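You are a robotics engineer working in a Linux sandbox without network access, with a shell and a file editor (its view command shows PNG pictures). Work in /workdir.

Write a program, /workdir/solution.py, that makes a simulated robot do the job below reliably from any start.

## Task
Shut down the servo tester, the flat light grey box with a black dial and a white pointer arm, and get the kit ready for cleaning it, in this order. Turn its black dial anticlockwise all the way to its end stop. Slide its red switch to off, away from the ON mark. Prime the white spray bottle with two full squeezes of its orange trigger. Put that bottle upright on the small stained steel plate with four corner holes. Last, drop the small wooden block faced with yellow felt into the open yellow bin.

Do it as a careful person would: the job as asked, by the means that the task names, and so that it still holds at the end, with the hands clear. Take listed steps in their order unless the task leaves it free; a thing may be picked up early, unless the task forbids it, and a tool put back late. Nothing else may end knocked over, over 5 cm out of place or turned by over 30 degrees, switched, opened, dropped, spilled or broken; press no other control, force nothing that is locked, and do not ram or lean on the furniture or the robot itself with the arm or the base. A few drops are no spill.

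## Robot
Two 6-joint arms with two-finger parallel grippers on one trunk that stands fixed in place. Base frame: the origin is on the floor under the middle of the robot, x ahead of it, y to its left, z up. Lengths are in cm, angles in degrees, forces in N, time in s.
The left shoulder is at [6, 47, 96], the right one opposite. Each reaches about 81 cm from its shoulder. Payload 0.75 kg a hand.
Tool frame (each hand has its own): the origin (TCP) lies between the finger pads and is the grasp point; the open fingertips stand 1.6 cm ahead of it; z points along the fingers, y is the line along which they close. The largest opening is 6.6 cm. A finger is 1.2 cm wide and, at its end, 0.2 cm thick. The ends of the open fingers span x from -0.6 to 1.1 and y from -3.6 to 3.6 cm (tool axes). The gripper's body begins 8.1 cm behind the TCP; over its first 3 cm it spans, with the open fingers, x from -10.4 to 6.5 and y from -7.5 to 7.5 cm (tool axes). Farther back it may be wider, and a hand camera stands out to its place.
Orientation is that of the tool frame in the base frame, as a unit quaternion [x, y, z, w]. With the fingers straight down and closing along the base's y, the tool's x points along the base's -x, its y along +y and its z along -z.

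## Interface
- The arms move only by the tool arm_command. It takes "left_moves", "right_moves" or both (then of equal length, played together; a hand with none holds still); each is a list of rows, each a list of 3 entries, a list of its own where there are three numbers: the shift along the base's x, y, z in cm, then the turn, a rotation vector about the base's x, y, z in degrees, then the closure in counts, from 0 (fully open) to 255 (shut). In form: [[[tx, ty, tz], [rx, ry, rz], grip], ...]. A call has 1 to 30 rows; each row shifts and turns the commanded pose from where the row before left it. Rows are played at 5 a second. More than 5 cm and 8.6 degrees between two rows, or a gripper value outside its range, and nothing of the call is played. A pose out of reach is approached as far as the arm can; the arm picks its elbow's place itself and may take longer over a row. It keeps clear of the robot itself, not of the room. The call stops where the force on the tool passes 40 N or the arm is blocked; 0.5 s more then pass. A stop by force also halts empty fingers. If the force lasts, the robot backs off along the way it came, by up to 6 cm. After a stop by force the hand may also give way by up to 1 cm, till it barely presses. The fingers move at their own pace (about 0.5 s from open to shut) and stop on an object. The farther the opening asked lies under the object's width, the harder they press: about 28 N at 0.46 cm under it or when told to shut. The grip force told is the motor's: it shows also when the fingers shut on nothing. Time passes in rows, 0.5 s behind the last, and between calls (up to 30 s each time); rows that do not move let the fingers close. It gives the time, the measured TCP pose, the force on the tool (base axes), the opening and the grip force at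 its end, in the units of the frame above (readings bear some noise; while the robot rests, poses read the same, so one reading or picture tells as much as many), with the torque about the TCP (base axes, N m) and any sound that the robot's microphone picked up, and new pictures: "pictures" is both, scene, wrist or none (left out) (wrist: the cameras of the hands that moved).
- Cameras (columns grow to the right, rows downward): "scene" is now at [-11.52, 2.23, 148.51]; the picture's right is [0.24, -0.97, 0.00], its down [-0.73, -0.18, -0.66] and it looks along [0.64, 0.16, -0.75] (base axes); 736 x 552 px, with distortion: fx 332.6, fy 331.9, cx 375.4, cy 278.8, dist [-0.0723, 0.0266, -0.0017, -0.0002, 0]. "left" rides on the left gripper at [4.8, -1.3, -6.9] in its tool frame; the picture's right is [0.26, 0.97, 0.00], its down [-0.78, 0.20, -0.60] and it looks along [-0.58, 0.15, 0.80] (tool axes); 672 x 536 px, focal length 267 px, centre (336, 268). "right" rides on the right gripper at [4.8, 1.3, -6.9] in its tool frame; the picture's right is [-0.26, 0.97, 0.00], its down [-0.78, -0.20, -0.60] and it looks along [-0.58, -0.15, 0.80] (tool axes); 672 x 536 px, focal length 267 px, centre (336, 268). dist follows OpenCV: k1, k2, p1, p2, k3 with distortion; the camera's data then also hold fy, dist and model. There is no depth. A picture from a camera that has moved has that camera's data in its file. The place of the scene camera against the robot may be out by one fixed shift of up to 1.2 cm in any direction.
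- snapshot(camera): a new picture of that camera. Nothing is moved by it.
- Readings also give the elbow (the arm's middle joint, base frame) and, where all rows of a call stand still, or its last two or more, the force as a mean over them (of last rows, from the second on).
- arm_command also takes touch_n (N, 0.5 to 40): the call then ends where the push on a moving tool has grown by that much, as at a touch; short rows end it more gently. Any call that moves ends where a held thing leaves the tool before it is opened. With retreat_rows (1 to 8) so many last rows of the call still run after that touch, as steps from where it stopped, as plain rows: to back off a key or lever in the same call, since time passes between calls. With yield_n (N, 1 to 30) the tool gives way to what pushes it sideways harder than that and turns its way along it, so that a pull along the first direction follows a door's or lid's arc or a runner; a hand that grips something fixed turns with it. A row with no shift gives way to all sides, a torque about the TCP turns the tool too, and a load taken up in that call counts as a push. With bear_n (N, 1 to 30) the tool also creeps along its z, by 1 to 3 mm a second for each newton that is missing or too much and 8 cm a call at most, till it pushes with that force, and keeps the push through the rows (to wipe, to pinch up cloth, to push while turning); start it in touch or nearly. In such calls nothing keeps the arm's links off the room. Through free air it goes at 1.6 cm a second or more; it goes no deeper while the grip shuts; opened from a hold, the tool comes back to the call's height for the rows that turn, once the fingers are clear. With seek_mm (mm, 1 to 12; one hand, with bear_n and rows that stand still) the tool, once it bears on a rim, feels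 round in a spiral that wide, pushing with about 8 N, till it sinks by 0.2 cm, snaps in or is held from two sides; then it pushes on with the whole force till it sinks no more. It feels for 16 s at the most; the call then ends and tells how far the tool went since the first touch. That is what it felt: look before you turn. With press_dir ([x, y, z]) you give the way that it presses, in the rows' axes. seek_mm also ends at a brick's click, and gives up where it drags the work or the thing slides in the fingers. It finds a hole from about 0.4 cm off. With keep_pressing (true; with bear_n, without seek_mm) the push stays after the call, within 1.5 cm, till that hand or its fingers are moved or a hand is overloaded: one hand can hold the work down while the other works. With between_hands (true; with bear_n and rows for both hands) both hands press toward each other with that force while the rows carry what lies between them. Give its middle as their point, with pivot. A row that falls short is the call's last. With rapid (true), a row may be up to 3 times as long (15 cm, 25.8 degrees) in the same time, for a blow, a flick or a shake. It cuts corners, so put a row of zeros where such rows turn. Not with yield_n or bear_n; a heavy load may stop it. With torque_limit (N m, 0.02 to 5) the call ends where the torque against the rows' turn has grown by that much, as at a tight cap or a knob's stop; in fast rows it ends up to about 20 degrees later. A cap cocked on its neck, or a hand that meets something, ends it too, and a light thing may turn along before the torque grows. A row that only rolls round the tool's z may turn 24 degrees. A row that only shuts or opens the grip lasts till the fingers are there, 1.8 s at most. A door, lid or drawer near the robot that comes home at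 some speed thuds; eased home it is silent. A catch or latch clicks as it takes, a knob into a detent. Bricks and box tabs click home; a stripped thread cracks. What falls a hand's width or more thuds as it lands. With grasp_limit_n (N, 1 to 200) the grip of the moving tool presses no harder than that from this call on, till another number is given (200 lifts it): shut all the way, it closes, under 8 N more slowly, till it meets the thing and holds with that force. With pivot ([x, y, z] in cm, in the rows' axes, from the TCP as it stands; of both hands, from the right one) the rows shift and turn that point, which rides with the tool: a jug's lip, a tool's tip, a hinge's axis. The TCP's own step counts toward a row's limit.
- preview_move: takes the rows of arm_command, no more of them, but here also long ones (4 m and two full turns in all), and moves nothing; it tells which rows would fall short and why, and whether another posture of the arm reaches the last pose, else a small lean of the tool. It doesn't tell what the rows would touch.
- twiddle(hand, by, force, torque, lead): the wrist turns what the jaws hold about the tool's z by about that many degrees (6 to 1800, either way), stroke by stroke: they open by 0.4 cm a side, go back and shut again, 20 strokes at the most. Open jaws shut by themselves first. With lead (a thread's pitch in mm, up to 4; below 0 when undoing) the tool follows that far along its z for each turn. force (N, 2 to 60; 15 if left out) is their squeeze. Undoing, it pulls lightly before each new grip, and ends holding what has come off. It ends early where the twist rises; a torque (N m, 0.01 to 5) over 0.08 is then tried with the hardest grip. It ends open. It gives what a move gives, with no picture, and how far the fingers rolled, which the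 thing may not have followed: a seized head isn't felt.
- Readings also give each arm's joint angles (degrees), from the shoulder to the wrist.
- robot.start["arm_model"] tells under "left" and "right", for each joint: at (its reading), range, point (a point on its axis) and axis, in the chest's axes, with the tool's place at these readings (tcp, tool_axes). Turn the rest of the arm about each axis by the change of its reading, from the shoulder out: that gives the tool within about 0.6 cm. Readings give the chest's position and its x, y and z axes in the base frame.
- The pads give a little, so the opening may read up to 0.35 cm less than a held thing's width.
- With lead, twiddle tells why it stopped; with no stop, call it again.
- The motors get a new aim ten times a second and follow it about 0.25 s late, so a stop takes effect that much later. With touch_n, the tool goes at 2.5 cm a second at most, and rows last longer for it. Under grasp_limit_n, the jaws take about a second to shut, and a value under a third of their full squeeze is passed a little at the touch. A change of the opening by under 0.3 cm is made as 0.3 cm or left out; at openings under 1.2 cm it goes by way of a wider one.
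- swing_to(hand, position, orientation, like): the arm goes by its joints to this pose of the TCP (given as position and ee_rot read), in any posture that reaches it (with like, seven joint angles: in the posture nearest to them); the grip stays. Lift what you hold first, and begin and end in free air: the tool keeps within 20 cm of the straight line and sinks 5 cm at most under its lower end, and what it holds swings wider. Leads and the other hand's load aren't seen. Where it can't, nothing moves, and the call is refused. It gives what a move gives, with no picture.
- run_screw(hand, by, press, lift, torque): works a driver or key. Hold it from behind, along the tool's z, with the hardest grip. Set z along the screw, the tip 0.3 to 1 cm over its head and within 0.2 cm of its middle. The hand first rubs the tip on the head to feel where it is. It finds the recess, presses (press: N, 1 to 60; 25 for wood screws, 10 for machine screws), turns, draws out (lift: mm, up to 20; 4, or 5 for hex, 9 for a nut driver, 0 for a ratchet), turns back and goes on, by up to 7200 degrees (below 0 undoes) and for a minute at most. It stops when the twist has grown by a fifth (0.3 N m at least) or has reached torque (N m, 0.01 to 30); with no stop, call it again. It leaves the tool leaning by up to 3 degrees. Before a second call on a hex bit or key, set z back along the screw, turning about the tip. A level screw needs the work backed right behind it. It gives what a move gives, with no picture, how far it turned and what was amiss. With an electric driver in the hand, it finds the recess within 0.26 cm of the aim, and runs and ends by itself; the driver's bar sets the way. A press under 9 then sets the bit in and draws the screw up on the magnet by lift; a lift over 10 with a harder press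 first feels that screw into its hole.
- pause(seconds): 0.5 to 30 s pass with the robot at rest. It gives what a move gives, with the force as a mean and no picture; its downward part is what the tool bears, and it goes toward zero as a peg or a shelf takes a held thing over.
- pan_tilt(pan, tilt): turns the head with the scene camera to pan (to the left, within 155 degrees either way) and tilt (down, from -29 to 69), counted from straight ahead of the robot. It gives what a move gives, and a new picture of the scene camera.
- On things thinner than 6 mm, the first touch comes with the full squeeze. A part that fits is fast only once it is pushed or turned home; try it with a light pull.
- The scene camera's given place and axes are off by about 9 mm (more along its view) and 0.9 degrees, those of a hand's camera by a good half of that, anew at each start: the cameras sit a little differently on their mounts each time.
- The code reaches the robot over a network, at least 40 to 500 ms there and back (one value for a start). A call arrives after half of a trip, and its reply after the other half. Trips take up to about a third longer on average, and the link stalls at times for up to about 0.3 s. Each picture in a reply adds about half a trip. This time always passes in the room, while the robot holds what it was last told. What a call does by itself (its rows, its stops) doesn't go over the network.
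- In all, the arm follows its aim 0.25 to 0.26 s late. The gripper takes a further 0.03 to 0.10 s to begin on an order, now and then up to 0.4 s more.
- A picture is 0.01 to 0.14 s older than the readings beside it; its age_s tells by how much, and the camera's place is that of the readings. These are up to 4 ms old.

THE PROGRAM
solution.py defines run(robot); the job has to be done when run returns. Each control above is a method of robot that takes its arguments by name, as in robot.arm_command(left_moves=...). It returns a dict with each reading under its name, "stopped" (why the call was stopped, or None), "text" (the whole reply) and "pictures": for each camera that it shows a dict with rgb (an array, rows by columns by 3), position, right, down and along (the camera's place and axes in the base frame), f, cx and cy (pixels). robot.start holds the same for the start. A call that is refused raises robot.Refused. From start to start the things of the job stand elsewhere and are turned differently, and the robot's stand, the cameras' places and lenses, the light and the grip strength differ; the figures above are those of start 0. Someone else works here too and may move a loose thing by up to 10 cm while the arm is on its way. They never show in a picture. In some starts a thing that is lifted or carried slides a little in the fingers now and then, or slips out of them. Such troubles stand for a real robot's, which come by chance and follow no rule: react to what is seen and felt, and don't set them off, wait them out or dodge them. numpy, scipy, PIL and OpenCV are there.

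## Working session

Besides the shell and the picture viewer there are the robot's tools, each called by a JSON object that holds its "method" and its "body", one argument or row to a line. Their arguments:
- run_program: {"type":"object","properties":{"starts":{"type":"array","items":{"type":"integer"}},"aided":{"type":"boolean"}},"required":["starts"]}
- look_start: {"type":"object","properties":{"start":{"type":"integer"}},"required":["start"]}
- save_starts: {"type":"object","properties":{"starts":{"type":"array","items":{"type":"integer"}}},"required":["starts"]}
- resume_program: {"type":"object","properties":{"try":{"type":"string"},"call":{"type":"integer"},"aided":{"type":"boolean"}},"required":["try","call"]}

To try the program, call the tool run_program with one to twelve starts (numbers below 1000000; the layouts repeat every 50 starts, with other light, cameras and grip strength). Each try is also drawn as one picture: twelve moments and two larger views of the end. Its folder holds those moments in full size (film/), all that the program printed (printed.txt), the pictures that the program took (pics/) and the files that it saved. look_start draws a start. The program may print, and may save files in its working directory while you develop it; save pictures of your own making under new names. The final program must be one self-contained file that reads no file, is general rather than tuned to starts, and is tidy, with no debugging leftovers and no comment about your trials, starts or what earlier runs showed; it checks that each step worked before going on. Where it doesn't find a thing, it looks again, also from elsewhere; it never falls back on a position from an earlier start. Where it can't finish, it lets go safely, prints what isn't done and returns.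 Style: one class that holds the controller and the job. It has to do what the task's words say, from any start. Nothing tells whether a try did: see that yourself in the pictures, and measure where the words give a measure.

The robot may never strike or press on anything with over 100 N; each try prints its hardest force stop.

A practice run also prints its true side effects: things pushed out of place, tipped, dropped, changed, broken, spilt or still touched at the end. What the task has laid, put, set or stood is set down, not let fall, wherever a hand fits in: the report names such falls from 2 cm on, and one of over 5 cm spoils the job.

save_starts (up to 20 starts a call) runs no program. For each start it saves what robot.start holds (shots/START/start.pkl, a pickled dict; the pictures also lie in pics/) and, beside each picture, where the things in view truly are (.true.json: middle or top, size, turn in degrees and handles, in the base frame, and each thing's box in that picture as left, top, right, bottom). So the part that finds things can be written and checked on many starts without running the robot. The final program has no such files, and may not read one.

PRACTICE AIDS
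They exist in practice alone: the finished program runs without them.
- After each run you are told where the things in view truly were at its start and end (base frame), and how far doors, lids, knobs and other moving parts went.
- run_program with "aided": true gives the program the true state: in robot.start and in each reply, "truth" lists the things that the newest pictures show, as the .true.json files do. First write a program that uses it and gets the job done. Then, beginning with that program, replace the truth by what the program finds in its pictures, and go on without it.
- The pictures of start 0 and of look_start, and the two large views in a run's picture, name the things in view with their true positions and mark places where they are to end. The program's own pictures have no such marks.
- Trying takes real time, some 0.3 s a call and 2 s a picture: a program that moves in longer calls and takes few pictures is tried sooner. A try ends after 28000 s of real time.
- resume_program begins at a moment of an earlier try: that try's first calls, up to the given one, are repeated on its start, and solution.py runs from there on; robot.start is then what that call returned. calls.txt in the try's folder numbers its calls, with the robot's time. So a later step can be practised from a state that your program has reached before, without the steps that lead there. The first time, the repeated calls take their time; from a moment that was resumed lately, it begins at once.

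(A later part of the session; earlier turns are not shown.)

```bash
cd /workdir && cat src/b_arm.py src/c_job.py
```

```text
# ---------------------------------------------------------------- arms

JOINT_LOW = np.array([-175, -104, 16, -175, -105, -175])
JOINT_HIGH = np.array([175, 70, 178, 175, 126, 175])
UPPER_ARM, FOREARM, HAND = np.array([6, 0, 30]), 30, 20
OPEN_GAP = 6.6
EASY_LIFT = 12


def shoulder(hand):
    return np.array([6, -47 * hand.side, 96])


def links(hand, joints):
    """Poses of the elbow and of the tool. Like the functions below, it also takes stacks."""
    swing, lift, bend, roll, pitch, spin = np.moveaxis(joints, -1, 0)
    s = hand.side
    elbow = shift(shoulder(hand)) @ turn('z', s * swing) @ turn('y', lift) @ shift(UPPER_ARM)
    wrist = elbow @ turn('y', bend - 90) @ shift(FOREARM) @ turn('x', s * roll) @ turn('y', pitch)
    return elbow, wrist @ turn('x', s * spin) @ shift(HAND) @ turn('y', 90)


def solve(hand, pose, flip):
    """Joint angles for a tool pose, with the wrist pitched to the side that flip (1 or -1) gives.

    A pose out of reach gives the stretched arm.
    """
    wrist = pose[..., :3, 3] - HAND * pose[..., :3, 2] - shoulder(hand)
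    span, upper = norm(wrist, axis=-1), norm(UPPER_ARM)
    rise = np.degrees(np.arcsin(wrist[..., 2] / span))
    above, below = (np.degrees(np.arccos(np.clip((a * a + span * span - b * b) / (2 * a * span), -1, 1)))
                    for a, b in ((upper, FOREARM), (FOREARM, upper)))
    lift = bearing(UPPER_ARM[::2]) - rise - above
    m = turn('y', rise - below) @ turn('z', -bearing(wrist)) @ pose @ turn('y', -90)
    pitch = flip * np.degrees(np.arccos(np.clip(m[..., 0, 0], -1, 1)))
    roll, spin = bearing(flip * m[..., [2, 1], 0] * [-1, 1]), bearing(flip * m[..., 0, [2, 1]])
    s = hand.side
    return np.stack([s * bearing(wrist), lift, 90 - rise + below - lift, s * roll, pitch, s * spin], -1)


def wrist_radius(joints):
    lift, slope = np.radians(joints[..., 1]), np.radians(joints[..., 1] + joints[..., 2])
    return UPPER_ARM[0] * np.cos(lift) + UPPER_ARM[2] * np.sin(lift) + FOREARM * np.sin(slope)


def joint_room(joints):
    """Degrees that are left to the nearest end of a joint, or to the stretched elbow."""
    return np.minimum(joints - JOINT_LOW, JOINT_HIGH - joints).min(-1)


def strain(joints):
    """How near the posture is to the end of a joint or of the reach, or to a singularity: 1 is too near."""
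    return np.max([(30 - joint_room(joints)) / 23, (80 - joints[..., 2]) / 37, (30 - abs(joints[..., 4])) / 22,
                   (20 - wrist_radius(joints)) / 12], axis=0).clip(0)


def smooth(postures):
    """Whether the joints can follow this path, with no leap and none at its end."""
    return abs(np.diff(postures, axis=0)).max() < 40 and joint_room(postures[1:]).min() > 1


def leads(joints, weight):
    """How far each joint's command must lie off it to turn it back and to turn it on, with a weight (N) in hand."""
    radius = wrist_radius(joints)
    load = weight * np.array([0, (radius + 17) / 220, 0.09, 0, 0, 0])
    sag = np.array([0, 0.032 * (radius - 7), 0.4, 0, 0, 0]) + load
    friction = np.array([0.17, 0.45 + 0.015 * radius, 0.42, 0.12, 0.2, 0.15]) + load / 4
    return -sag - friction, -sag + friction


def spare_shoulder(hand, path, flip):
    """The path, bent outward so that an upper arm that has come down far does not have to rise again.

    With a heavy load it would take a torque that is read as a force and stops the arm.
    """
    joints = solve(hand, path, flip)
    lowest = np.maximum.accumulate(joints[:, 1])
    spared = np.c_[joints[:, 0], np.where(lowest > EASY_LIFT, lowest, joints[:, 1]), joints[:, 2:]]
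    wrist, elbow = path[:, :3, 3] - HAND * path[:, :3, 2], links(hand, spared)[0][:, :3, 3]
    level = np.sqrt((FOREARM ** 2 - (elbow - wrist)[:, 2] ** 2).clip(0))
    outward = turn('z', hand.side * joints[:, 0])[:, :3, 0]
    bent = path.copy()
    bent[:, :3, 3] += outward * (level + ((elbow - wrist) * outward).sum(1))[:, None]
    return bent


# Balls (x, y, z, radius) in the tool frame that cover the gripper and, last, its open fingers.
GRIPPER_BALLS = np.array(
    [(x, y, -9.3, 1.9) for x in (-1.1, 1.1) for y in (-5.9, -3, 0, 3, 5.9)]
    + [(4.6, 0, -8.6, 2.3), (-5, 0, -11, 2.8), (-8, 0, -11, 2.8), (0, 0, -14, 4), (0, 0, -19, 4.2)]
    + [(0, side * y, z, r) for side in (-1, 1) for y, z, r in ((5, -5.5, 2.3), (4.4, -2.2, 1.6), (3.5, 0.7, 1))])
FINGER_BALLS = 6


def arm_balls(hand, joints):
    """Balls that cover forearm, gripper and fingers, in this order."""
    elbow, tool = links(hand, joints)
    forearm = np.linspace(elbow[..., :3, 3], tool[..., :3, 3] - HAND * tool[..., :3, 2], 6, endpoint=False, axis=-2)
    centres = np.concatenate([forearm, apply(tool, GRIPPER_BALLS[:, :3])], axis=-2)
    return np.insert(centres, 3, np.r_[np.full(6, 4), GRIPPER_BALLS[:, 3]], axis=-1)


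def distance(balls, things):
    """Least distance between the balls (of each set, if they are stacked) and the things that are known."""
    least = np.full(balls.shape[:-1], np.inf)
    for thing in things:
        if thing.pose is not None:
            local = apply(inv(thing.pose), balls[..., :3])
            for part in thing.parts:
                least = np.minimum(least, (local @ part.planes[:, :3].T + part.planes[:, 3]).max(-1))
    return (least - balls[..., 3]).min(-1)


def height(balls):
    """Least height of the balls above the bench."""
    return (balls[..., 2] - balls[..., 3]).min(-1) - BENCH_Z
# ---------------------------------------------------------------- the job

STANDOFF = 12
PARK = (28, 52, 119)
DIAL_STOP = 60
SWITCH_TOP = 4.0
PLATE_TOP, BIN_RIM = 0.5, 5.2
TRIGGER_OPEN, TRIGGER_SHUT, TRIGGER_TOP = 1.48, 0.8, 16.75
NECK_Z, BLOCK_GRIP_Z = 15.1, 2.7
HOVER = 2.5
BOTTLE_WEIGHT = 7
ATTEMPTS = 12
AWKWARD = 4.5

# Expected errors: of a thing found from afar, of the hand against its readings, and their growth in a move.
THING_DOUBT = np.array([2, 2, 0.2, 0.3, 0.3, 7])
HAND_DOUBT = np.array([0.2, 0.2, 0.2, 2.5, 2.5, 2.5])
GROWING_DOUBT = np.array([0.15, 0.15, 0.02, 0.1, 0.1, 1, 0.1, 0.1, 0.1, 0.6, 0.6, 0.6])


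def grasp_at(point, heading, lean, depth, roll=0):
    """Tool pose that has the point in the middle of the pads, depth ahead of the TCP."""
    return tool_pose(point, heading, lean) @ turn('z', roll) @ shift(-0.28, 0, -depth)


def about(point, pose):
    return shift(point) @ pose @ shift(-np.asarray(point))


def raised(pose, way):
    return shift(0, 0, way) @ pose


def backed(pose, way):
    return pose @ shift(0, 0, -way)


def option(cost, grasp, *stations):
    """A way to work on a thing: the tool's pose on it, and the poses that this frame then passes."""
    return Record(cost=cost, grasp=grasp, stations=stations)


def new_thing(name, parts, sure):
    """sure is the merit from which a find is trusted."""
    return Record(name=name, parts=parts, sure=sure, pose=None, merit=0.0, trust=1.0)


def corners(thing, pose):
    """The corners of the thing at a pose (or at each of a stack), as balls of no size."""
    return np.insert(apply(pose, np.vstack([part.points for part in thing.parts])), 3, 0, axis=-1)


class Job:
    """Controller of both arms and the steps of the job. A RuntimeError is a setback: the step starts anew."""

    def __init__(self, robot):
        self.robot = robot
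        self.rng = np.random.default_rng(0)
        self.hands = [Record(name=name, side=side, opening=OPEN_GAP, lead=np.zeros(6), skew=np.eye(4),
                             mount_score=0.0, load=None, weight=0, engaged=False, way_out=[])
                      for name, side in (('right', 1), ('left', -1))]
        self.read(robot.start)
        self.head = robot.start['head pan, tilt']
        for hand in self.hands:
            view = view_of(robot.start['pictures'][hand.name])
            hand.mount = hand.given_mount = inv(hand.pose) @ view.pose
            self.calibrate(hand, view)
        self.bottle = new_thing('bottle', bottle_model(), 0.18)
        self.block = new_thing('block', block_model(), 0.33)
        self.bin = new_thing('bin', bin_model(), 0.3)
        self.tester = new_thing('tester', tester_model(), 0.17)
        self.plate = new_thing('plate', plate_model(), 0.17)
        self.things = [self.bottle, self.block, self.bin, self.tester, self.plate]
        self.drift = np.zeros(3)
        self.landmark = None
        self.doubt = None
        self.bench = None
        self.squeezes = 0
        self.dropped = False

    def run(self):
        steps = [('turn the dial to its stop', self.turn_dial),
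                 ('slide the switch to off', self.switch_off),
                 ('prime the bottle', self.prime_bottle),
                 ('put the bottle on the plate', self.place_bottle),
                 ('drop the block into the bin', self.drop_block),
                 ('see that the bottle still stands on the plate', self.keep_bottle)]
        for number, (name, step) in enumerate(steps):
            if not self.attempt(name, step):
                print('Not done:', '; '.join(name for name, _ in steps[number:]))
                return
        print('All done.')

    def attempt(self, name, step):
        """Run a step until it reports that its result holds; the hands end clear in any case."""
        for _ in range(ATTEMPTS):
            try:
                self.withdraw()
                if step():
                    break
            except (RuntimeError, self.robot.Refused) as setback:
                print(f'Setback ({name}): {setback}')
        else:
            step = None
        try:
            self.withdraw()
        except (RuntimeError, self.robot.Refused) as setback:
            print(f'Setback (withdrawing): {setback}')
        return step is not None

    # ------------------------------------------------------------ moving

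    def read(self, reply):
        for hand in self.hands:
            hand.pose = shift(np.array(reply[hand.name + '_position']))
            hand.pose[:3, :3] = Rotation.from_quat(reply[hand.name + '_ee_rot']).as_matrix()
            hand.joints = np.delete(reply[hand.name + '_joint angles'], 2)
            hand.gap = reply[hand.name + '_finger_gap']

    def call(self, control, **arguments):
        reply = control(**arguments)
        self.read(reply)
        if reply['stopped']:
            raise RuntimeError(reply['stopped'])
        return reply

    def play(self, hand, aims, openings, **options):
        """Send the steps between the aims as rows; gives the text of the replies."""
        rows = []
        for (a, b), opening in zip(pairwise(aims), openings):
            move, spin = step_between(a, b)
            count = int(max(norm(move) / 4.8, norm(spin) / 8.4)) + 1
            closure = int(np.clip(255 * (1 - opening / OPEN_GAP), 0, 255))
            rows += [[(move / count).tolist(), (spin / count).tolist(), closure]] * count
        return ' '.join(self.call(self.robot.arm_command, **{hand.name + '_moves': rows[i:i + 30]}, **options)['text']
                        for i in range(0, len(rows), 30))

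    def grip(self, hand, opening, force=200):
        hand.opening = opening
        self.play(hand, [hand.pose] * 2, [opening], grasp_limit_n=force)

    def course(self, hand, goals, pace):
        """The postures that take the tool straight through the goals, as far as a heavy load allows."""
        flip = np.sign(hand.joints[4]) or 1
        path = straight([hand.pose] + [goal @ inv(hand.skew) for goal in goals], pace)
        return solve(hand, spare_shoulder(hand, path, flip) if hand.weight else path, flip)

    def move(self, hand, *goals, pace=2.0, openings=None):
        """Lead the tool through the goals, allowing for the sag and friction of the joints."""
        postures = self.course(hand, goals, pace)
        if not smooth(postures):
            raise RuntimeError('the arm cannot follow this line')
        aims = [links(hand, postures[0] + hand.lead)[1]]
        for before, joints in pairwise(postures):
            low, high = leads(joints, hand.weight)
            hand.lead = np.clip(hand.lead + 12 * (joints - before), low, high)
            aims.append(links(hand, joints + hand.lead)[1])
        try:
            text = self.play(hand, aims, openings or [hand.opening] * len(aims))
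        except RuntimeError:
            hand.lead = np.clip(0, *leads(hand.joints, hand.weight))
            raise
        hand.opening = openings[-1] if openings else hand.opening
        reached = solve(hand, hand.pose, np.sign(postures[-1, 4]))
        stuck = abs(reached - postures[0]) < 0.1
        hand.lead = np.clip(hand.lead + stuck * (postures[-1] - reached), low, high)
        return text

    def settle(self, hand, goal, tolerance=0.12):
        for _ in range(4):
            miss, spin = step_between(hand.pose @ hand.skew, goal)
            if norm(miss) < tolerance and norm(spin) < 1:
                return
            self.move(hand, goal)
        if norm(step_between(hand.pose @ hand.skew, goal)[0]) > tolerance + 0.4:
            raise RuntimeError('the hand does not get to its place')

    def swing(self, hand, joints):
        pose = links(hand, joints)[1]
        self.call(self.robot.swing_to, hand=hand.name, position=pose[:3, 3].tolist(),
                  orientation=Rotation.from_matrix(pose[:3, :3]).as_quat().tolist(),
                  like=np.insert(joints, 2, 0).tolist())
        hand.lead = np.clip(joints - hand.joints, *leads(joints, 0))

    def travel(self, hand, goal):
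        """Go through free air to a posture, by a way round if the direct one comes too near anything."""
        def room(joints):
            balls = arm_balls(hand, joints)
            return np.min([distance(balls, self.things), height(balls) - 3, wrist_radius(joints) - 4,
                           joint_room(joints)], axis=0)

        def way(via):
            return np.vstack([np.linspace(start, via, 9), np.linspace(via, goal, 9)[1:]])

        start = hand.joints
        middle, shares = (start + goal) / 2, np.linspace(0, 1, 17)
        wanted = np.minimum(6, np.minimum(room(start) + 15 * shares, room(goal) + 15 * shares[::-1])) - 1
        best, best_lack = None, np.inf
        for spread in np.linspace(0, 40, 300):
            postures = way(middle + spread * (self.rng.standard_normal(6) - (0, 0.5, 0, 0, 0, 0)))
            lack = (wanted - room(postures)).max()
            if lack < best_lack:
                best, best_lack = postures, lack
            if lack <= 0:
                break
        if best_lack > 2:
            raise RuntimeError('no free way')
        for number, joints in enumerate(best):
            far = abs(joints - hand.joints).max() > (8 if number == 8 and spread else 40)
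            if number == 16 or far and abs(joints[4]) > 15:
                self.swing(hand, joints)

    def park(self, hand):
        goal = solve(hand, tool_pose(np.multiply(PARK, (1, -hand.side, 1)), 0, 15), 1)
        if abs(goal - hand.joints).max() > 8:
            self.travel(hand, goal)

    def set_down(self, hand, goal):
        """Lower what the hand holds to the goal, and on until it is borne."""
        load = hand.load
        for depth in (0.6, 1.2, 1.8):
            target = raised(goal, -depth) @ load.grasp
            self.move(hand, target, pace=0.5)
            if (hand.pose @ hand.skew)[2, 3] > target[2, 3] + 0.2:
                break
        self.release(hand, load.opening)
        load.thing.pose = goal
        if load.thing is self.bottle:
            # The bottle rights itself and may lean on a finger, so the fingers centre on it, below the trigger.
            self.look_at_load(hand, load, (0.6, 0.6, 0.6, 3, 4, 3))
            hand.way_out = [raised(hand.pose @ hand.skew @ inv(load.grasp), -0.8) @ load.planned]

    def release(self, hand, opening):
        self.grip(hand, opening)
        hand.load, hand.weight = None, 0

    def put_back(self, hand):
        """Set what the hand holds down where it came from or, failing that, where it is."""
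        load = hand.load
        origin, load.origin = load.origin, None
        if hand.gap < load.least:
            self.release(hand, load.opening)
        elif origin is None:
            self.set_down(hand, raised(load.thing.pose, load.height - load.thing.pose[2, 3]))
        else:
            self.bring(hand, raised(origin, HOVER))
            self.set_down(hand, origin)

    def back_out(self, hand):
        """Free the fingers from the work and draw them straight back, as far as the arm can."""
        while hand.way_out:
            self.settle(hand, hand.way_out.pop(0), 0.25)
        pose, flip = hand.pose @ hand.skew, np.sign(hand.joints[4]) or 1
        for way in np.arange(STANDOFF, 2, -1.5):
            if smooth(solve(hand, straight([hand.pose, backed(hand.pose, way + 0.5)], 2), flip)):
                self.move(hand, backed(pose, 2), backed(pose, way))
                break
        hand.engaged = False

    def withdraw(self):
        """Let go safely of whatever is held and take both hands out of the way."""
        for hand in self.hands:
            if hand.load:
                self.put_back(hand)
            elif hand.engaged and hand.opening < hand.gap - 0.3:
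                self.grip(hand, hand.gap + 1.5)
            if hand.engaged:
                self.back_out(hand)
            self.park(hand)

    # ------------------------------------------------------------ seeing

    def picture(self, camera):
        return view_of(self.robot.snapshot(camera=camera)['pictures'][camera])

    def scene_view(self):
        view = self.picture('scene')
        view.pose = shift(self.drift) @ view.pose
        for hand in self.hands:
            balls = arm_balls(hand, hand.joints)
            centres = apply(inv(view.pose), balls[:, :3])
            for pixel, radius in zip(project(view, centres), (balls[:, 3] + 1) * view.focus[0] / centres[:, 2]):
                if radius > 0:
                    cv2.circle(view.hidden, pixel.astype(int).tolist(), int(radius), 1, -1)
        return view

    def calibrate(self, hand, view):
        """Learn from the open fingers' outline how the camera truly sits on the hand."""
        for depth in (-1.3, -0.45, 0.45, 1.3):
            seed = hand.given_mount @ shift(0, 0, depth)
            fit = locate(finger_model(hand.gap), view, lambda state: inv(seed @ twist(state)),
                         np.diag([0.4, 0.4, 0.3, 0.5, 0.5, 0.5]) ** 2, self.rng)
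            if fit.score > hand.mount_score:
                hand.mount, hand.mount_score = seed @ twist(fit.state), fit.score

    def hand_view(self, hand):
        """A picture of the hand's camera, placed by all that is known, with the fingers masked."""
        view = self.picture(hand.name)
        hand.pose = view.pose @ inv(hand.given_mount)
        if hand.mount_score < 0.87 and hand.gap > OPEN_GAP - 0.2:
            self.calibrate(hand, view)
        view.pose = hand.pose @ hand.skew @ hand.mount
        hide(view, finger_model(hand.gap), inv(hand.mount), 7)
        if hand.load:
            hide(view, hand.load.thing.parts, inv(hand.load.grasp @ hand.mount), 12)
        return view

    def views(self):
        """The scene from the head, then the bench from each hand in turn."""
        for pan, tilt in ((0, 45), (-20, 36)):
            if abs(np.subtract(self.head, (pan, tilt))).max() > 2:
                self.head = self.call(self.robot.pan_tilt, pan=pan, tilt=tilt)['head pan, tilt']
            yield self.scene_view()
        for (x, y, heading), hand in product(((34, 16, 15), (44, 30, 60)), self.hands):
            self.travel(hand, solve(hand, tool_pose((x, -y * hand.side, 120), heading * hand.side, 20), 1))
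            self.grip(hand, OPEN_GAP)
            view = self.hand_view(hand)
            self.park(hand)
            yield view

    def find(self, thing, view, maps):
        """Look for the thing where it last was, else everywhere."""
        fits = []
        if thing.pose is not None:
            raise_by = PLATE_TOP * (thing is self.bottle and self.plate.pose is not None and self.on_plate(4))
            standing = shift(*thing.pose[:2, 3], BENCH_Z + raise_by) @ turn('z', bearing(thing.pose[:2, 0]))
            fits.append(settle_on(thing.parts, view, maps, standing, self.rng, 4))
        if not fits or fits[0].merit < 1.2 * thing.sure:
            fits.append(search(thing.parts, view, maps, self.rng))
        fits[0].merit *= thing.trust
        fit = max(fits, key=lambda fit: fit.merit)
        if fit.merit > max(thing.merit, 0.6 * thing.sure):
            thing.pose, thing.merit = fit.pose, fit.merit
            hide(view, thing.parts, inv(view.pose) @ thing.pose, 1)

    def survey(self, *needed):
        """Find all things anew, looking from further places while a needed one is in doubt."""
        for thing in self.things:
            thing.trust, thing.merit = 1.5 if thing.merit >= thing.sure else 1.0, 0.0
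        for number, view in enumerate(self.views()):
            maps = likeness(view)
            for thing in self.things:
                if thing.merit < thing.sure:
                    self.find(thing, view, maps)
            if number == 0:
                self.bench = Record(view=view, likeness=maps['bench'])
                self.use_landmark()
            if all(thing.merit >= thing.sure for thing in needed):
                break
        for thing in needed:
            if not thing.merit:
                raise RuntimeError(f'the {thing.name} is not to be seen')

    def use_landmark(self):
        """Learn the scene camera's error from a thing that a hand has just seen from near."""
        if self.landmark and self.landmark.thing.merit:
            error = self.landmark.position - self.landmark.thing.pose[:3, 3]
            if norm(error) < 7:
                self.correct_scene(error)
        self.landmark = None

    def correct_scene(self, error, but=None):
        correction = shift(error[0], error[1])
        self.drift = self.drift + correction[:3, 3]
        self.bench.view.pose = correction @ self.bench.view.pose
        for thing in self.things:
            if thing is not but and thing.pose is not None:
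                thing.pose = correction @ thing.pose

    def look(self, hand, thing, loose=None):
        """Fit the thing in the hand's picture, and with it the hand's skew against its readings.

        loose gives how far the thing may have been pushed since the last look; without it, the other
        things are put right along with this one. Gives the picture, truly placed.
        """
        view = self.hand_view(hand)
        if loose is not None:
            self.doubt[:6, :6] += np.diag(np.square(loose))

        def place(state):
            camera = hand.pose @ hand.skew @ twist(state[..., 6:]) @ hand.mount
            return inv(camera) @ thing.pose @ twist(state[..., :6])

        fit = locate(thing.parts, view, place, self.doubt, self.rng, 12)
        if fit.score < 0.25 or fit.seen < 0.15:
            thing.merit = 0.0
            raise RuntimeError(f'the {thing.name} is not where it was')
        error = thing.pose[:3, :3] @ fit.state[:3]
        thing.pose, hand.skew = thing.pose @ twist(fit.state[:6]), hand.skew @ twist(fit.state[6:])
        if norm(error) > 3.5:
            self.landmark = Record(thing=thing, position=thing.pose[:3, 3])
            raise RuntimeError(f'the {thing.name} is {norm(error):.0f} cm from where it seemed to be')
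        if loose is None:
            self.correct_scene(error, but=thing)
        self.doubt = fit.cov + np.diag(GROWING_DOUBT ** 2)
        view.pose = hand.pose @ hand.skew @ hand.mount
        return view

    def first_look(self, hand, thing):
        """Look at a thing that is known only from the scene picture."""
        self.doubt = np.diag(np.r_[THING_DOUBT, HAND_DOUBT] ** 2)
        self.doubt[:3, :3] = thing.pose[:3, :3].T @ self.doubt[:3, :3] @ thing.pose[:3, :3]
        self.doubt[3:6, 3:6] = thing.pose[:3, :3].T @ self.doubt[3:6, 3:6] @ thing.pose[:3, :3]
        return self.look(hand, thing)

    def look_at_load(self, hand, load, loose=(0.4, 0.15, 0.4, 1.5, 6, 1.5)):
        """See how the thing now lies between the fingers."""
        view = self.picture(hand.name)
        hide(view, finger_model(hand.gap), inv(hand.mount), 7)
        fit = locate(load.thing.parts, view, lambda state: inv(hand.mount) @ twist(state) @ inv(load.grasp),
                     np.diag(loose) ** 2, self.rng, 12)
        if fit.score > 0.3:
            load.grasp = load.grasp @ inv(twist(fit.state))

    # ------------------------------------------------------------ planning

    def clearance(self, hand, postures, thing):
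        """Least distance of the arm to the bench and to all things but the one that it works on."""
        balls = arm_balls(hand, postures)
        body, fingers = balls[..., :-FINGER_BALLS, :], balls[..., -FINGER_BALLS:, :]
        others = [other for other in self.things if other is not thing]
        tall = [other for other in others if other is self.bottle]
        return np.min([distance(body, others), distance(fingers, tall), height(body) + 1])

    def plan(self, thing, options):
        """The best of the options, with the hand and the first posture for it, or None if none is feasible."""
        options = list(options)
        if not options:
            return None
        keys = np.array([[thing.pose, *choice.stations] @ choice.grasp for choice in options])
        keys = np.concatenate([backed(keys[:, :1], STANDOFF), keys, backed(keys[:, -1:], 8)], axis=1)
        fingers = np.insert(apply(keys[:, 1], GRIPPER_BALLS[-FINGER_BALLS:, :3]), 3, GRIPPER_BALLS[-FINGER_BALLS:, 3], 2)
        beside = distance(fingers, [other for other in self.things if other not in (thing, self.plate)])
        costs = [choice.cost for choice in options] + 2 * (1.5 - beside).clip(0) ** 2
        plans, heavy = [], thing is self.bottle and bool(options[0].stations)
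        for hand, flip in product(self.hands, (1, -1)):
            postures = solve(hand, keys, flip)
            worst = strain(postures).max(1)
            first, last = postures[:, 1, 1], postures[:, -2, 1]
            rise = (first - last + 1.5).clip(0) * (heavy & (first > EASY_LIFT - 2))
            total = costs + worst ** 2 + worst ** 3 + worst ** 10 + rise ** 2 / 2
            plans += [Record(cost=total[i], hand=hand, flip=flip, poses=keys[i], thing=thing, origin=thing.pose,
                             grasp=options[i].grasp, stations=options[i].stations, drift=self.drift)
                      for i in np.flatnonzero((worst < 1.15) & (rise < 3))]
        best = None
        for plan in sorted(plans, key=lambda plan: plan.cost):
            if best and plan.cost >= best.cost:
                break
            postures = solve(plan.hand, straight(plan.poses, 4), plan.flip)
            worst = strain(postures).max()
            if worst < 1.15 and smooth(postures):
                room = self.clearance(plan.hand, postures, thing)
                plan.cost += 0.1 * max(0, 6 - room) ** 2 + 3 * max(0, 2.5 - room) + 20 * max(0, worst - 1)
                plan.start = postures[0]
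                if room > 0.7 and not (best and plan.cost >= best.cost):
                    best = plan
        return best

    def suppose(self, thing, pose, planner):
        """What the planner gives with the thing at another pose."""
        true_pose, thing.pose = thing.pose, pose
        plan = planner()
        thing.pose = true_pose
        return plan

    def approach(self, plan, opening, stops=(7, 3.5)):
        """Bring the open fingers before the thing, steering by the hand's camera."""
        if not plan:
            raise RuntimeError('no hand gets at it')
        hand, thing = plan.hand, plan.thing
        self.grip(hand, OPEN_GAP)
        self.travel(hand, plan.start)
        hand.skew = np.eye(4)
        self.first_look(hand, thing)
        hand.opening, hand.engaged = opening, True
        self.settle(hand, backed(thing.pose @ plan.grasp, STANDOFF - 1), 0.6)
        for way in stops:
            self.settle(hand, backed(thing.pose @ plan.grasp, way), 0.3)
            view = self.look(hand, thing)
        return view

    def close_in(self, plan):
        for way in (2.2, 0):
            self.settle(plan.hand, backed(plan.thing.pose @ plan.grasp, way))

    def pinch(self, hand, force, least, most):
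        self.grip(hand, 0, force)
        self.call(self.robot.pause, seconds=0.5)
        if not least < hand.gap < most:
            raise RuntimeError(f'the fingers shut to {hand.gap:.1f} cm, which is not what they should hold')
```

```bash
cd /workdir && cat src/d_steps.py; cat dev/hook.py
```

```text
    # ------------------------------------------------------------ carrying

    def plan_bottle(self, goals):
        """Take the bottle by its neck, clear of the trigger, to one of the goals (cost, pose)."""
        start, options = self.bottle.pose, []
        grasps = [*product(range(-90, 91, 15), (60, 75, 88)), *product((170, 180, -170), [88])]
        for (heading, lean), (cost, goal) in product(grasps, goals):
            grasp = grasp_at((0, 0, NECK_Z), heading, lean, 0.2)
            if all(abs(bearing((pose @ grasp)[:2, 2])) < 115 for pose in (start, goal)):
                options.append(option(cost + abs(lean - 80) / 40 + (heading / 180) ** 2, grasp,
                                      raised(start, HOVER), raised(goal, HOVER), goal))
        return self.plan(self.bottle, options)

    def plan_block(self, goals, askew=(0,)):
        """Take the block from above, across its width, to one of the goals (cost, pose)."""
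        start, options = self.block.pose, []
        grasps = [(lean / 60 + (angle / 15) ** 2,
                   grasp_at((0, 0, BLOCK_GRIP_Z + (lean > 50) * 0.3), side + angle, lean, 0.6))
                  for side, angle, lean in product((0, 180), askew, (0, 15, 30, 40, 48, 56))]
        for (cost, goal), detour in product(goals, (0, 8)):
            stations = raised(start, HOVER), shift(-detour, 0, 4) @ between(start, goal, 0.4), raised(goal, 5), goal
            options += [option(cost + effort + detour / 20, grasp, *stations) for effort, grasp in grasps]
        return self.plan(self.block, options)

    def pick_up(self, plan):
        """Grasp the bottle or the block."""
        bottle = plan and plan.thing is self.bottle
        opening = 4.8 if bottle and abs(plan.grasp[0, 1]) > 0.6 else OPEN_GAP
        least, most = (1.7, 3.3) if bottle else (3.4, 5.9)
        self.approach(plan, opening)
        hand, thing = plan.hand, plan.thing
        self.close_in(plan)
        self.pinch(hand, 200, least, most)
        hand.weight = BOTTLE_WEIGHT * bottle
        hand.load = Record(thing=thing, grasp=inv(thing.pose) @ hand.pose @ hand.skew, planned=plan.grasp,
                           origin=thing.pose, height=thing.pose[2, 3], opening=opening, least=least)

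    def carry(self, hand, *stations, pace=1.5):
        """Move what the hand holds through the stations, and see that it is still held."""
        load = hand.load
        try:
            self.move(hand, *(station @ load.grasp for station in stations), pace=pace)
        finally:
            load.thing.pose = hand.pose @ hand.skew @ inv(load.grasp)
        if hand.gap < load.least:
            raise RuntimeError(f'the {load.thing.name} has slipped out')

    def lift(self, hand, level):
        """Raise what the hand holds till it truly is that high above where it stood."""
        load = hand.load
        goal = raised(load.thing.pose, load.height + level - load.thing.pose[2, 3])
        for _ in range(3):
            if load.thing.pose[2, 3] < goal[2, 3] - 0.4:
                self.carry(hand, goal, pace=0.8)

    def bring(self, hand, goal):
        """Carry to the goal. The joints' friction can pass for a stop, so it is tried once more, higher and slower."""
        try:
            self.lift(hand, HOVER)
            self.carry(hand, *self.route(hand, goal))
        except RuntimeError:
            if hand.gap < hand.load.least:
                raise
            self.lift(hand, HOVER + 1.3)
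            self.carry(hand, *self.route(hand, raised(goal, 1)), goal, pace=0.7)

    def route(self, hand, goal):
        """Stations that take what the hand holds to the goal, as low as the things on the way allow."""
        load = hand.load
        thing, start, routes = load.thing, load.thing.pose, []
        others = [other for other in self.things if other not in (thing, self.plate)]
        way = goal[:3, 3] - start[:3, 3]
        side = np.cross(way, (0, 0, 1)) / max(norm(way[:2]), 1e-3)
        for level, aside in product(BENCH_Z + np.array([0, 5.5, 8]), (0, -4, 4, -8, 8, -13, 13)):
            stations = [raised(pose, max(0, level - pose[2, 3]))
                        for pose in (start, shift(aside * side) @ between(start, goal, 0.5), goal)] + [goal]
            postures = self.course(hand, [station @ load.grasp for station in stations], 3)
            path = links(hand, postures)[1] @ hand.skew @ inv(load.grasp)
            miss = norm(step_between(path[-1], goal)[0])
            if smooth(postures) and miss < 3:
                room = min(distance(corners(thing, path), others).min(), self.clearance(hand, postures, thing))
                cost = (level - BENCH_Z) / 3 + abs(aside) / 10 + max(0, 3 - room) ** 2 + strain(postures).max() ** 6
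                routes.append((cost + miss ** 2, stations))
        if not routes:
            raise RuntimeError('no way to carry it there')
        return min(routes, key=lambda route: route[0])[1]

    def transfer(self, plan):
        """Pick the thing up and set it down at the plan's last station."""
        self.pick_up(plan)
        hand, goal = plan.hand, shift(self.drift - plan.drift) @ plan.stations[-1]
        self.bring(hand, raised(goal, HOVER))
        self.look_at_load(hand, hand.load)
        for level in (1.8, 1.2):
            self.carry(hand, raised(goal, level), pace=0.8)
        self.set_down(hand, goal)

    # ------------------------------------------------------------ making room

    def is_bare(self, points):
        view = self.bench.view
        return sample(self.bench.likeness, project(view, apply(inv(view.pose), points))) > 0.1

    def is_free(self, thing, pose, margin):
        """Whether the thing could stand there on the bare bench, with a margin round its foot."""
        points = corners(thing, np.eye(4))[:, :3]
        rim = points[points[:, 2] < 1] * (1, 1, 0)
        rim = rim * (1 + margin / norm(rim, axis=1, keepdims=True))
        foot = apply(pose, np.vstack([rim, 0.7 * rim, 0.35 * rim]))
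        bare = self.is_bare(foot) | (norm(foot - thing.pose[:3, 3], axis=1) < 5.5)
        others = [other for other in self.things if other is not thing]
        return bare.mean() > 0.98 and distance(np.insert(foot, 3, 0.5, axis=1), others) > 0

    def removals(self, thing):
        """Plans for carrying the thing to free places."""
        spots = bench_grid(1.5)
        away = norm(spots - thing.pose[:3, 3], axis=1)
        spots = spots[(away < 28) & (self.is_bare(spots) | (away < 3))]
        goals = (shift(self.rng.choice(spots)) @ turn('z', bearing(thing.pose[:2, 0]) + change)
                 for change in self.rng.uniform(-100, 100, 3000))
        for goal in islice((goal for goal in goals if self.is_free(thing, goal, 1.8)), 400):
            goal = [(norm(goal - thing.pose) / 30, goal)]
            yield self.plan_bottle(goal) if thing is self.bottle else self.plan_block(goal, (0, -12, 12, -22, 22))

    def make_room(self, planner, *movers):
        """If the planner's plan is awkward or missing, move one of the movers so that it gets better.

        Tells whether something was moved.
        """
        plan = planner()
        limit = plan.cost if plan else np.inf
        for mover in movers:
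            if limit < AWKWARD or mover.merit < mover.sure:
                continue
            ways = []
            for first in self.removals(mover):
                second = first and first.cost < limit and self.suppose(mover, first.stations[-1], planner)
                if second and first.cost + second.cost < limit:
                    ways.append((first.cost + second.cost, first))
                if len(ways) == 14:
                    break
            if ways:
                self.transfer(min(ways, key=lambda way: way[0])[1])
                return True
        return False

    # ------------------------------------------------------------ the steps
    # A step gives True once it has seen its result, and else is run again.

    def plan_dial(self):
        return self.plan(self.tester, [
            option(lean / 50 + (stroke < 90), grasp_at(DIAL, heading, lean, 0.75),
                   *(self.tester.pose @ about(DIAL, turn('z', share * stroke)) for share in (0.5, 1)))
            for heading, lean, stroke in product(range(-180, 180, 15), (0, 12, 24, 36), (90, 46))])

    def turn_dial(self):
        self.survey(self.tester, self.bottle)
        if self.make_room(self.plan_dial, self.bottle):
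            return False
        plan = self.plan_dial()
        view = self.approach(plan, 4.2)
        hand, tester = plan.hand, self.tester
        mark = dial_mark(view, inv(view.pose) @ tester.pose)
        if mark is None:
            raise RuntimeError('the mark on the dial does not show')
        stroke = min(bearing((inv(plan.origin) @ plan.stations[-1])[:2, 0]), max(wrap(DIAL_STOP - mark), 0) + 9)
        self.close_in(plan)
        self.pinch(hand, 8, 1.7, 2.7)
        held = inv(tester.pose) @ hand.pose @ hand.skew
        self.move(hand, *(tester.pose @ about(DIAL, turn('z', angle)) @ held for angle in np.linspace(0, stroke, 19)[1:]),
                  pace=4)
        self.grip(hand, 4.2)
        self.move(hand, backed(hand.pose @ hand.skew, 4))
        self.grip(hand, OPEN_GAP)
        self.doubt[6:, 6:] += np.diag(HAND_DOUBT ** 2)
        view = self.look(hand, tester, (0.5, 0.5, 0, 0, 0, 4))
        mark = dial_mark(view, inv(view.pose) @ tester.pose)
        return mark is not None and abs(mark - DIAL_STOP) < 5

    def plan_switch(self):
        knob, options = np.r_[SWITCH_ON[:2], SWITCH_TOP], []
        for heading, lean in product(range(-180, 180, 15), (0, 12, 24, 36)):
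            depth = 1.6 - (0.38 - 0.5 * np.sin(np.radians(lean))) / np.cos(np.radians(lean))
            options.append(option(lean / 50 + abs(wrap(heading, 90)) / 30, grasp_at(knob, heading, lean, depth),
                                  self.tester.pose @ shift(-SWITCH_TRAVEL)))
        return self.plan(self.tester, options)

    def switch_off(self):
        self.survey(self.tester, self.bottle)
        if self.make_room(self.plan_switch, self.bottle):
            return False
        plan = self.plan_switch()
        view = self.approach(plan, 3.2)
        hand, tester = plan.hand, self.tester
        slid = switch_travel(view, inv(view.pose) @ tester.pose, self.rng) or 0.0
        if slid < 0.85 * SWITCH_TRAVEL:
            plan.grasp = shift(-slid) @ plan.grasp
            self.close_in(plan)
            self.pinch(hand, 200, 0.7, 2.1)
            start = hand.pose @ hand.skew
            end = tester.pose @ shift(slid - SWITCH_TRAVEL - 0.5) @ inv(tester.pose) @ start
            self.move(hand, raised(start, -1), raised(end, -1), end, pace=0.3)
            self.grip(hand, 3.2)
            self.move(hand, backed(hand.pose @ hand.skew, 4))
        self.grip(hand, OPEN_GAP)
        tester.parts = tester_model(SWITCH_TRAVEL)
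        view = self.look(hand, tester, (0.5, 0.5, 0, 0, 0, 4))
        slid = switch_travel(view, inv(view.pose) @ tester.pose, self.rng) or 0.0
        tester.parts = tester_model(slid)
        return slid > 0.85 * SWITCH_TRAVEL

    def plan_trigger(self):
        """Span neck and trigger from the side, with the fingers' upper edges at TRIGGER_TOP."""
        options = []
        for side, lean in product((-90, 90), (55, 65, 75, 88)):
            edge = (1 + 0.6 * np.cos(np.radians(lean))) / np.sin(np.radians(lean))
            grasp = grasp_at((TRIGGER_OPEN, 0, TRIGGER_TOP - edge), side, lean, 0.4)
            if abs(bearing((self.bottle.pose @ grasp)[:2, 2])) < 115:
                options.append(option(abs(lean - 85) / 25, grasp))
        return self.plan(self.bottle, options)

    def prime_bottle(self):
        bottle = self.bottle
        self.survey(bottle)
        if self.make_room(self.plan_trigger, bottle):
            return False
        plan = self.plan_trigger()
        self.approach(plan, OPEN_GAP)
        hand, start, forward = plan.hand, bottle.pose @ plan.grasp, bottle.pose[:3, 0]
        self.close_in(plan)
        # The open fingers barely clear neck and trigger and could drag the bottle, so they leave below the trigger.
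        hand.way_out = [raised(start, -1.4), shift(-1.2 * forward) @ raised(start, -1.6)]
        stages = [shift(share * (TRIGGER_SHUT - TRIGGER_OPEN) * forward) @ start for share in (0.1, 0.5, 1, 1, 1)]
        while self.squeezes < 2:
            heard = self.move(hand, *stages, openings=[5.7, 5.1, 4.4, 0, 0])
            full = 'click' in heard or 4 < hand.gap < 4.9
            self.squeezes += full
            self.move(hand, *stages[1::-1], start, openings=[5.1, 5.7, OPEN_GAP])
            if not full:
                raise RuntimeError('the trigger did not go all the way')
            self.settle(hand, start, 0.2)
        return True

    def on_plate(self, tolerance):
        offset = (inv(self.plate.pose) @ self.bottle.pose)[:2, 3]
        return (abs(offset) < (tolerance + 0.7, tolerance)).all()

    def plan_placing(self):
        centre, own, goals = self.plate.pose[:3, 3], bearing(self.bottle.pose[:2, 0]), []
        for change in range(-120, 121, 20):
            across = abs(wrap(own + change - bearing(self.plate.pose[:2, 0]), 180))
            goal = shift(centre[0], centre[1], BENCH_Z + PLATE_TOP) @ turn('z', own + change)
            if distance(corners(self.bottle, goal), [self.block]) > 0.5:
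                goals.append((abs(change) / 150 + across / 150, goal))
        return self.plan_bottle(goals)

    def place_bottle(self):
        bottle, block = self.bottle, self.block
        self.survey(bottle, self.plate)
        if self.on_plate(1.5):
            return True
        if self.make_room(self.plan_placing, bottle, block):
            return False
        plan = self.plan_placing()
        # On the plate the bottle may bar the way to the block; then the block is moved aside first.
        if not (plan and self.bin.merit and not self.dropped
                and self.make_room(lambda: self.suppose(bottle, plan.stations[-1], self.plan_drop), block)):
            self.transfer(plan)
        return False

    def keep_bottle(self):
        self.survey(self.bottle, self.plate)
        return self.on_plate(2.5) or self.place_bottle()

    def plan_drop(self):
        """Hold the block with its lowest edge just inside the bin, tipped if that eases the arm."""
        goals = []
        for side, skew, tip, pitch in product((0, 180), (0, -10, 10), (0, -14, 14, -28, 28), (0, -20, 20)):
            pose = turn('z', side + skew) @ about((0, 0, 1.85), turn('y', pitch) @ turn('x', tip))
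            level = BIN_RIM + 1.3 - BLOCK_GRIP_Z + 2.7 * abs(np.sin(np.radians(tip)))
            goals.append(((abs(skew) + abs(tip) + abs(pitch)) / 20, self.bin.pose @ raised(pose, level)))
        return self.plan_block(goals)

    def sight_bin(self):
        """Whether the block has left the bench and a look from near shows it in the bin."""
        self.survey(self.bin)
        plan = self.plan(self.bin, [option(lean / 50, grasp_at((0, 0, BIN_RIM), heading, lean, 0))
                                    for heading, lean in product(range(0, 360, 30), (0, 20, 40))])
        view = self.approach(plan, OPEN_GAP, stops=[7])
        return bin_filled(view, inv(view.pose) @ self.bin.pose)

    def drop_block(self):
        block, box = self.block, self.bin
        if self.dropped and self.sight_bin():
            return True
        self.dropped = False
        if not self.keep_bottle():
            return False
        self.survey(block, box)
        if self.make_room(self.plan_drop, block):
            return False
        plan = self.plan_drop()
        if not plan and self.make_room(self.plan_drop, self.bottle):
            return False
        in_bin = plan and inv(box.pose) @ plan.stations[-1]
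        self.pick_up(plan)
        hand = plan.hand
        self.dropped = True
        self.bring(hand, raised(box.pose @ in_bin, 5))
        self.look_at_load(hand, hand.load)
        self.first_look(hand, box)
        self.settle(hand, raised(box.pose @ in_bin, 2.5) @ hand.load.grasp, 0.25)
        self.look(hand, box)
        self.settle(hand, box.pose @ in_bin @ hand.load.grasp, 0.25)
        self.release(hand, 5.8)
        self.move(hand, raised(hand.pose @ hand.skew, 4))
        self.grip(hand, OPEN_GAP)
        block.pose, block.merit = None, 0.0
        view = self.look(hand, box, (0.5, 0.5, 0, 0, 0, 4))
        return bin_filled(view, inv(view.pose) @ box.pose)


def run(robot):
    Job(robot).run()


import sys, time, json, traceback
sys.path.insert(0, '/workdir/dev')
import lib
np.set_printoptions(linewidth=200, suppress=True, precision=2)
G = globals()


class Spy:
    def __init__(s, robot):
        s.r = robot; s.start = robot.start; s.Refused = robot.Refused; s.truth = {}; s.n = 0; s.note(robot.start); s.time = 0
    def note(s, r):
        for t in r.get('truth', []):
            o = s.truth.get(t['name'])
            if o and t['name'] in lib.NAMES.values() and 'centre' in t and norm(np.subtract(t['centre'], o['centre'])) > 0.8:
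                print('      [%d] MOVED' % s.n, t['name'][-6:], np.round(o['centre'], 1), '>', np.round(t['centre'], 1), 'yaw', o.get('yaw'), '>', t.get('yaw'), t.get('tilt', ''))
            s.truth[t['name']] = t
        if 'left_force' in r: s.force = {h: r[h + '_force'] for h in ('left', 'right')}
        s.time = r.get('time', getattr(s, 'time', 0))
        return r
    def __getattr__(s, name):
        def f(**k):
            s.n += 1
            r = s.note(getattr(s.r, name)(**k))
            if 'heard' in r.get('text', ''): print('      [%d] heard' % s.n, r['text'].split('heard')[-1][:60].strip())
            if r.get('stopped'): print('      [%d] STOPPED' % s.n, r['stopped'], [(r[h + '_position'], r[h + '_force'], r[h + '_joint angles']) for h in ('left', 'right') if h + '_moves' in k or k.get('hand') == h])
            return r
        return f


class DevJob(Job):
    ims = []
    def say(s, *a): print('%5.1f [%d]' % (s.robot.time, s.robot.n), *a, flush=True)
    def err(s, thing):
        if thing.pose is None: return '-'
        try: T = lib.true_pose(G, s.robot.truth, thing.name)
        except KeyError: return '(%.1f %.1f %.1f y%.0f t%.0f)' % (*thing.pose[:3, 3], bearing(thing.pose[:2, 0]), tilt_of(thing.pose))
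        e = thing.pose[:3, 3] - T[:3, 3]
        return 'err(%.1f %.1f %.1f y%.0f t%.0f)' % (*e, wrap(bearing(thing.pose[:2, 0]) - bearing(T[:2, 0]), 360 if thing.name in ('bottle', 'tester') else 180), tilt_of(thing.pose))
    def attempt(s, name, step):
        def logged():
            s.say('==', name)
            r = step(); s.say('   ->', r); return r
        return super().attempt(name, logged)
    def survey(s, *needed):
        t = time.process_time()
        try: super().survey(*needed)
        finally: s.say('survey %.1fs' % (time.process_time() - t), ' '.join('%s %.2f %s' % (t.name, t.merit, s.err(t)) for t in s.things))
    def approach(s, p, *a, **k):
        if p:
            z = p.poses[1][:3, 2]
            s.say('plan', p.thing.name, p.hand.name, 'flip', p.flip, 'cost %.2f' % p.cost, 'heading %.0f lean %.0f' % (bearing(-p.poses[1][:2, 0] + z[:2]), 180 - tilt_of(p.poses[1])), p.start.round(), 'goal', p.stations[-1][:2, 3].round() if len(p.stations) else '')
        return super().approach(p, *a, **k)
    def lift(s, hand, level):
        super().lift(hand, level); s.say('  lifted %.1f' % (hand.load.thing.pose[2, 3] - hand.load.height), 'gap', hand.gap)
    def make_room(s, *a):
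        t = time.process_time(); r = super().make_room(*a)
        if r or time.process_time() - t > 3: s.say('ROOM', r, '%.0fs' % (time.process_time() - t))
        return r
    def look(s, hand, thing, loose=None):
        try: return super().look(hand, thing, loose)
        finally:
            f, parts, view, place = LAST
            s.say('  look', thing.name, 'score %.2f seen %.2f' % (f.score, f.seen), s.err(thing), 'd', f.state[[0, 1, 2, 5]], 'skew', step_between(np.eye(4), hand.skew)[1].round(1), 'mount %.2f' % hand.mount_score)
            s.keep(thing.name)
    def keep(s, name):
        f, parts, view, place = LAST
        s.ims.append(lib.label(lib.draw(G, parts, view, place(f.state) if not hasattr(f, 'placed') else f.placed, 300, 25), '%d %s %.2f' % (s.robot.n, name, f.score)))
    def look_at_load(s, hand, *a):
        super().look_at_load(hand, *a); f = LAST[0]; s.say('  load score %.2f seen %.2f' % (f.score, f.seen), f.state); s.keep('load')
    def close_in(s, plan):
        super().close_in(plan); m, r = step_between(plan.hand.pose @ plan.hand.skew, plan.thing.pose @ plan.grasp); s.say('  closed in, miss', m, r.round(1))
    def pinch(s, hand, *a):
        try: super().pinch(hand, *a)
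        finally: s.say('  pinch gap', hand.gap)
    def move(s, hand, *goals, **k):
        r = super().move(hand, *goals, **k)
        if k.get('openings'): s.say('  squeeze gap', hand.gap)
        if hand.load and k.get('pace') != 0.5: s.say('  carried, miss', *step_between(goals[-1], hand.pose @ hand.skew), 'q', hand.joints[1:3], 'F', s.robot.force[hand.name])
        if k.get('pace') in (0.3, 0.5): s.say('  slow move miss', step_between(hand.pose @ hand.skew, goals[-1])[0], 'gap', hand.gap)
        return r


def _wrap(name):
    f = G[name]
    def g(*a, **k):
        r = f(*a, **k); print('        ', name, r); return r
    G[name] = g
for _n in ('dial_mark', 'switch_travel', 'bin_filled'): _wrap(_n)
_locate = locate
LAST = None
def locate(parts, view, place, cov, rng, effort=8):
    f = _locate(parts, view, place, cov, rng, effort)
    f.placed = place(f.state)
    v = Record(**vars(view))
    G['LAST'] = (f, parts, v, place)
    return f


def run(robot):
    job = DevJob(Spy(robot))
    try: job.run()
    except Exception: traceback.print_exc(file=sys.stdout); raise
    finally:
        if job.ims: lib.sheet(job.ims, 'looks.png', 6)
        print('cpu %.0f s' % time.process_time())
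```

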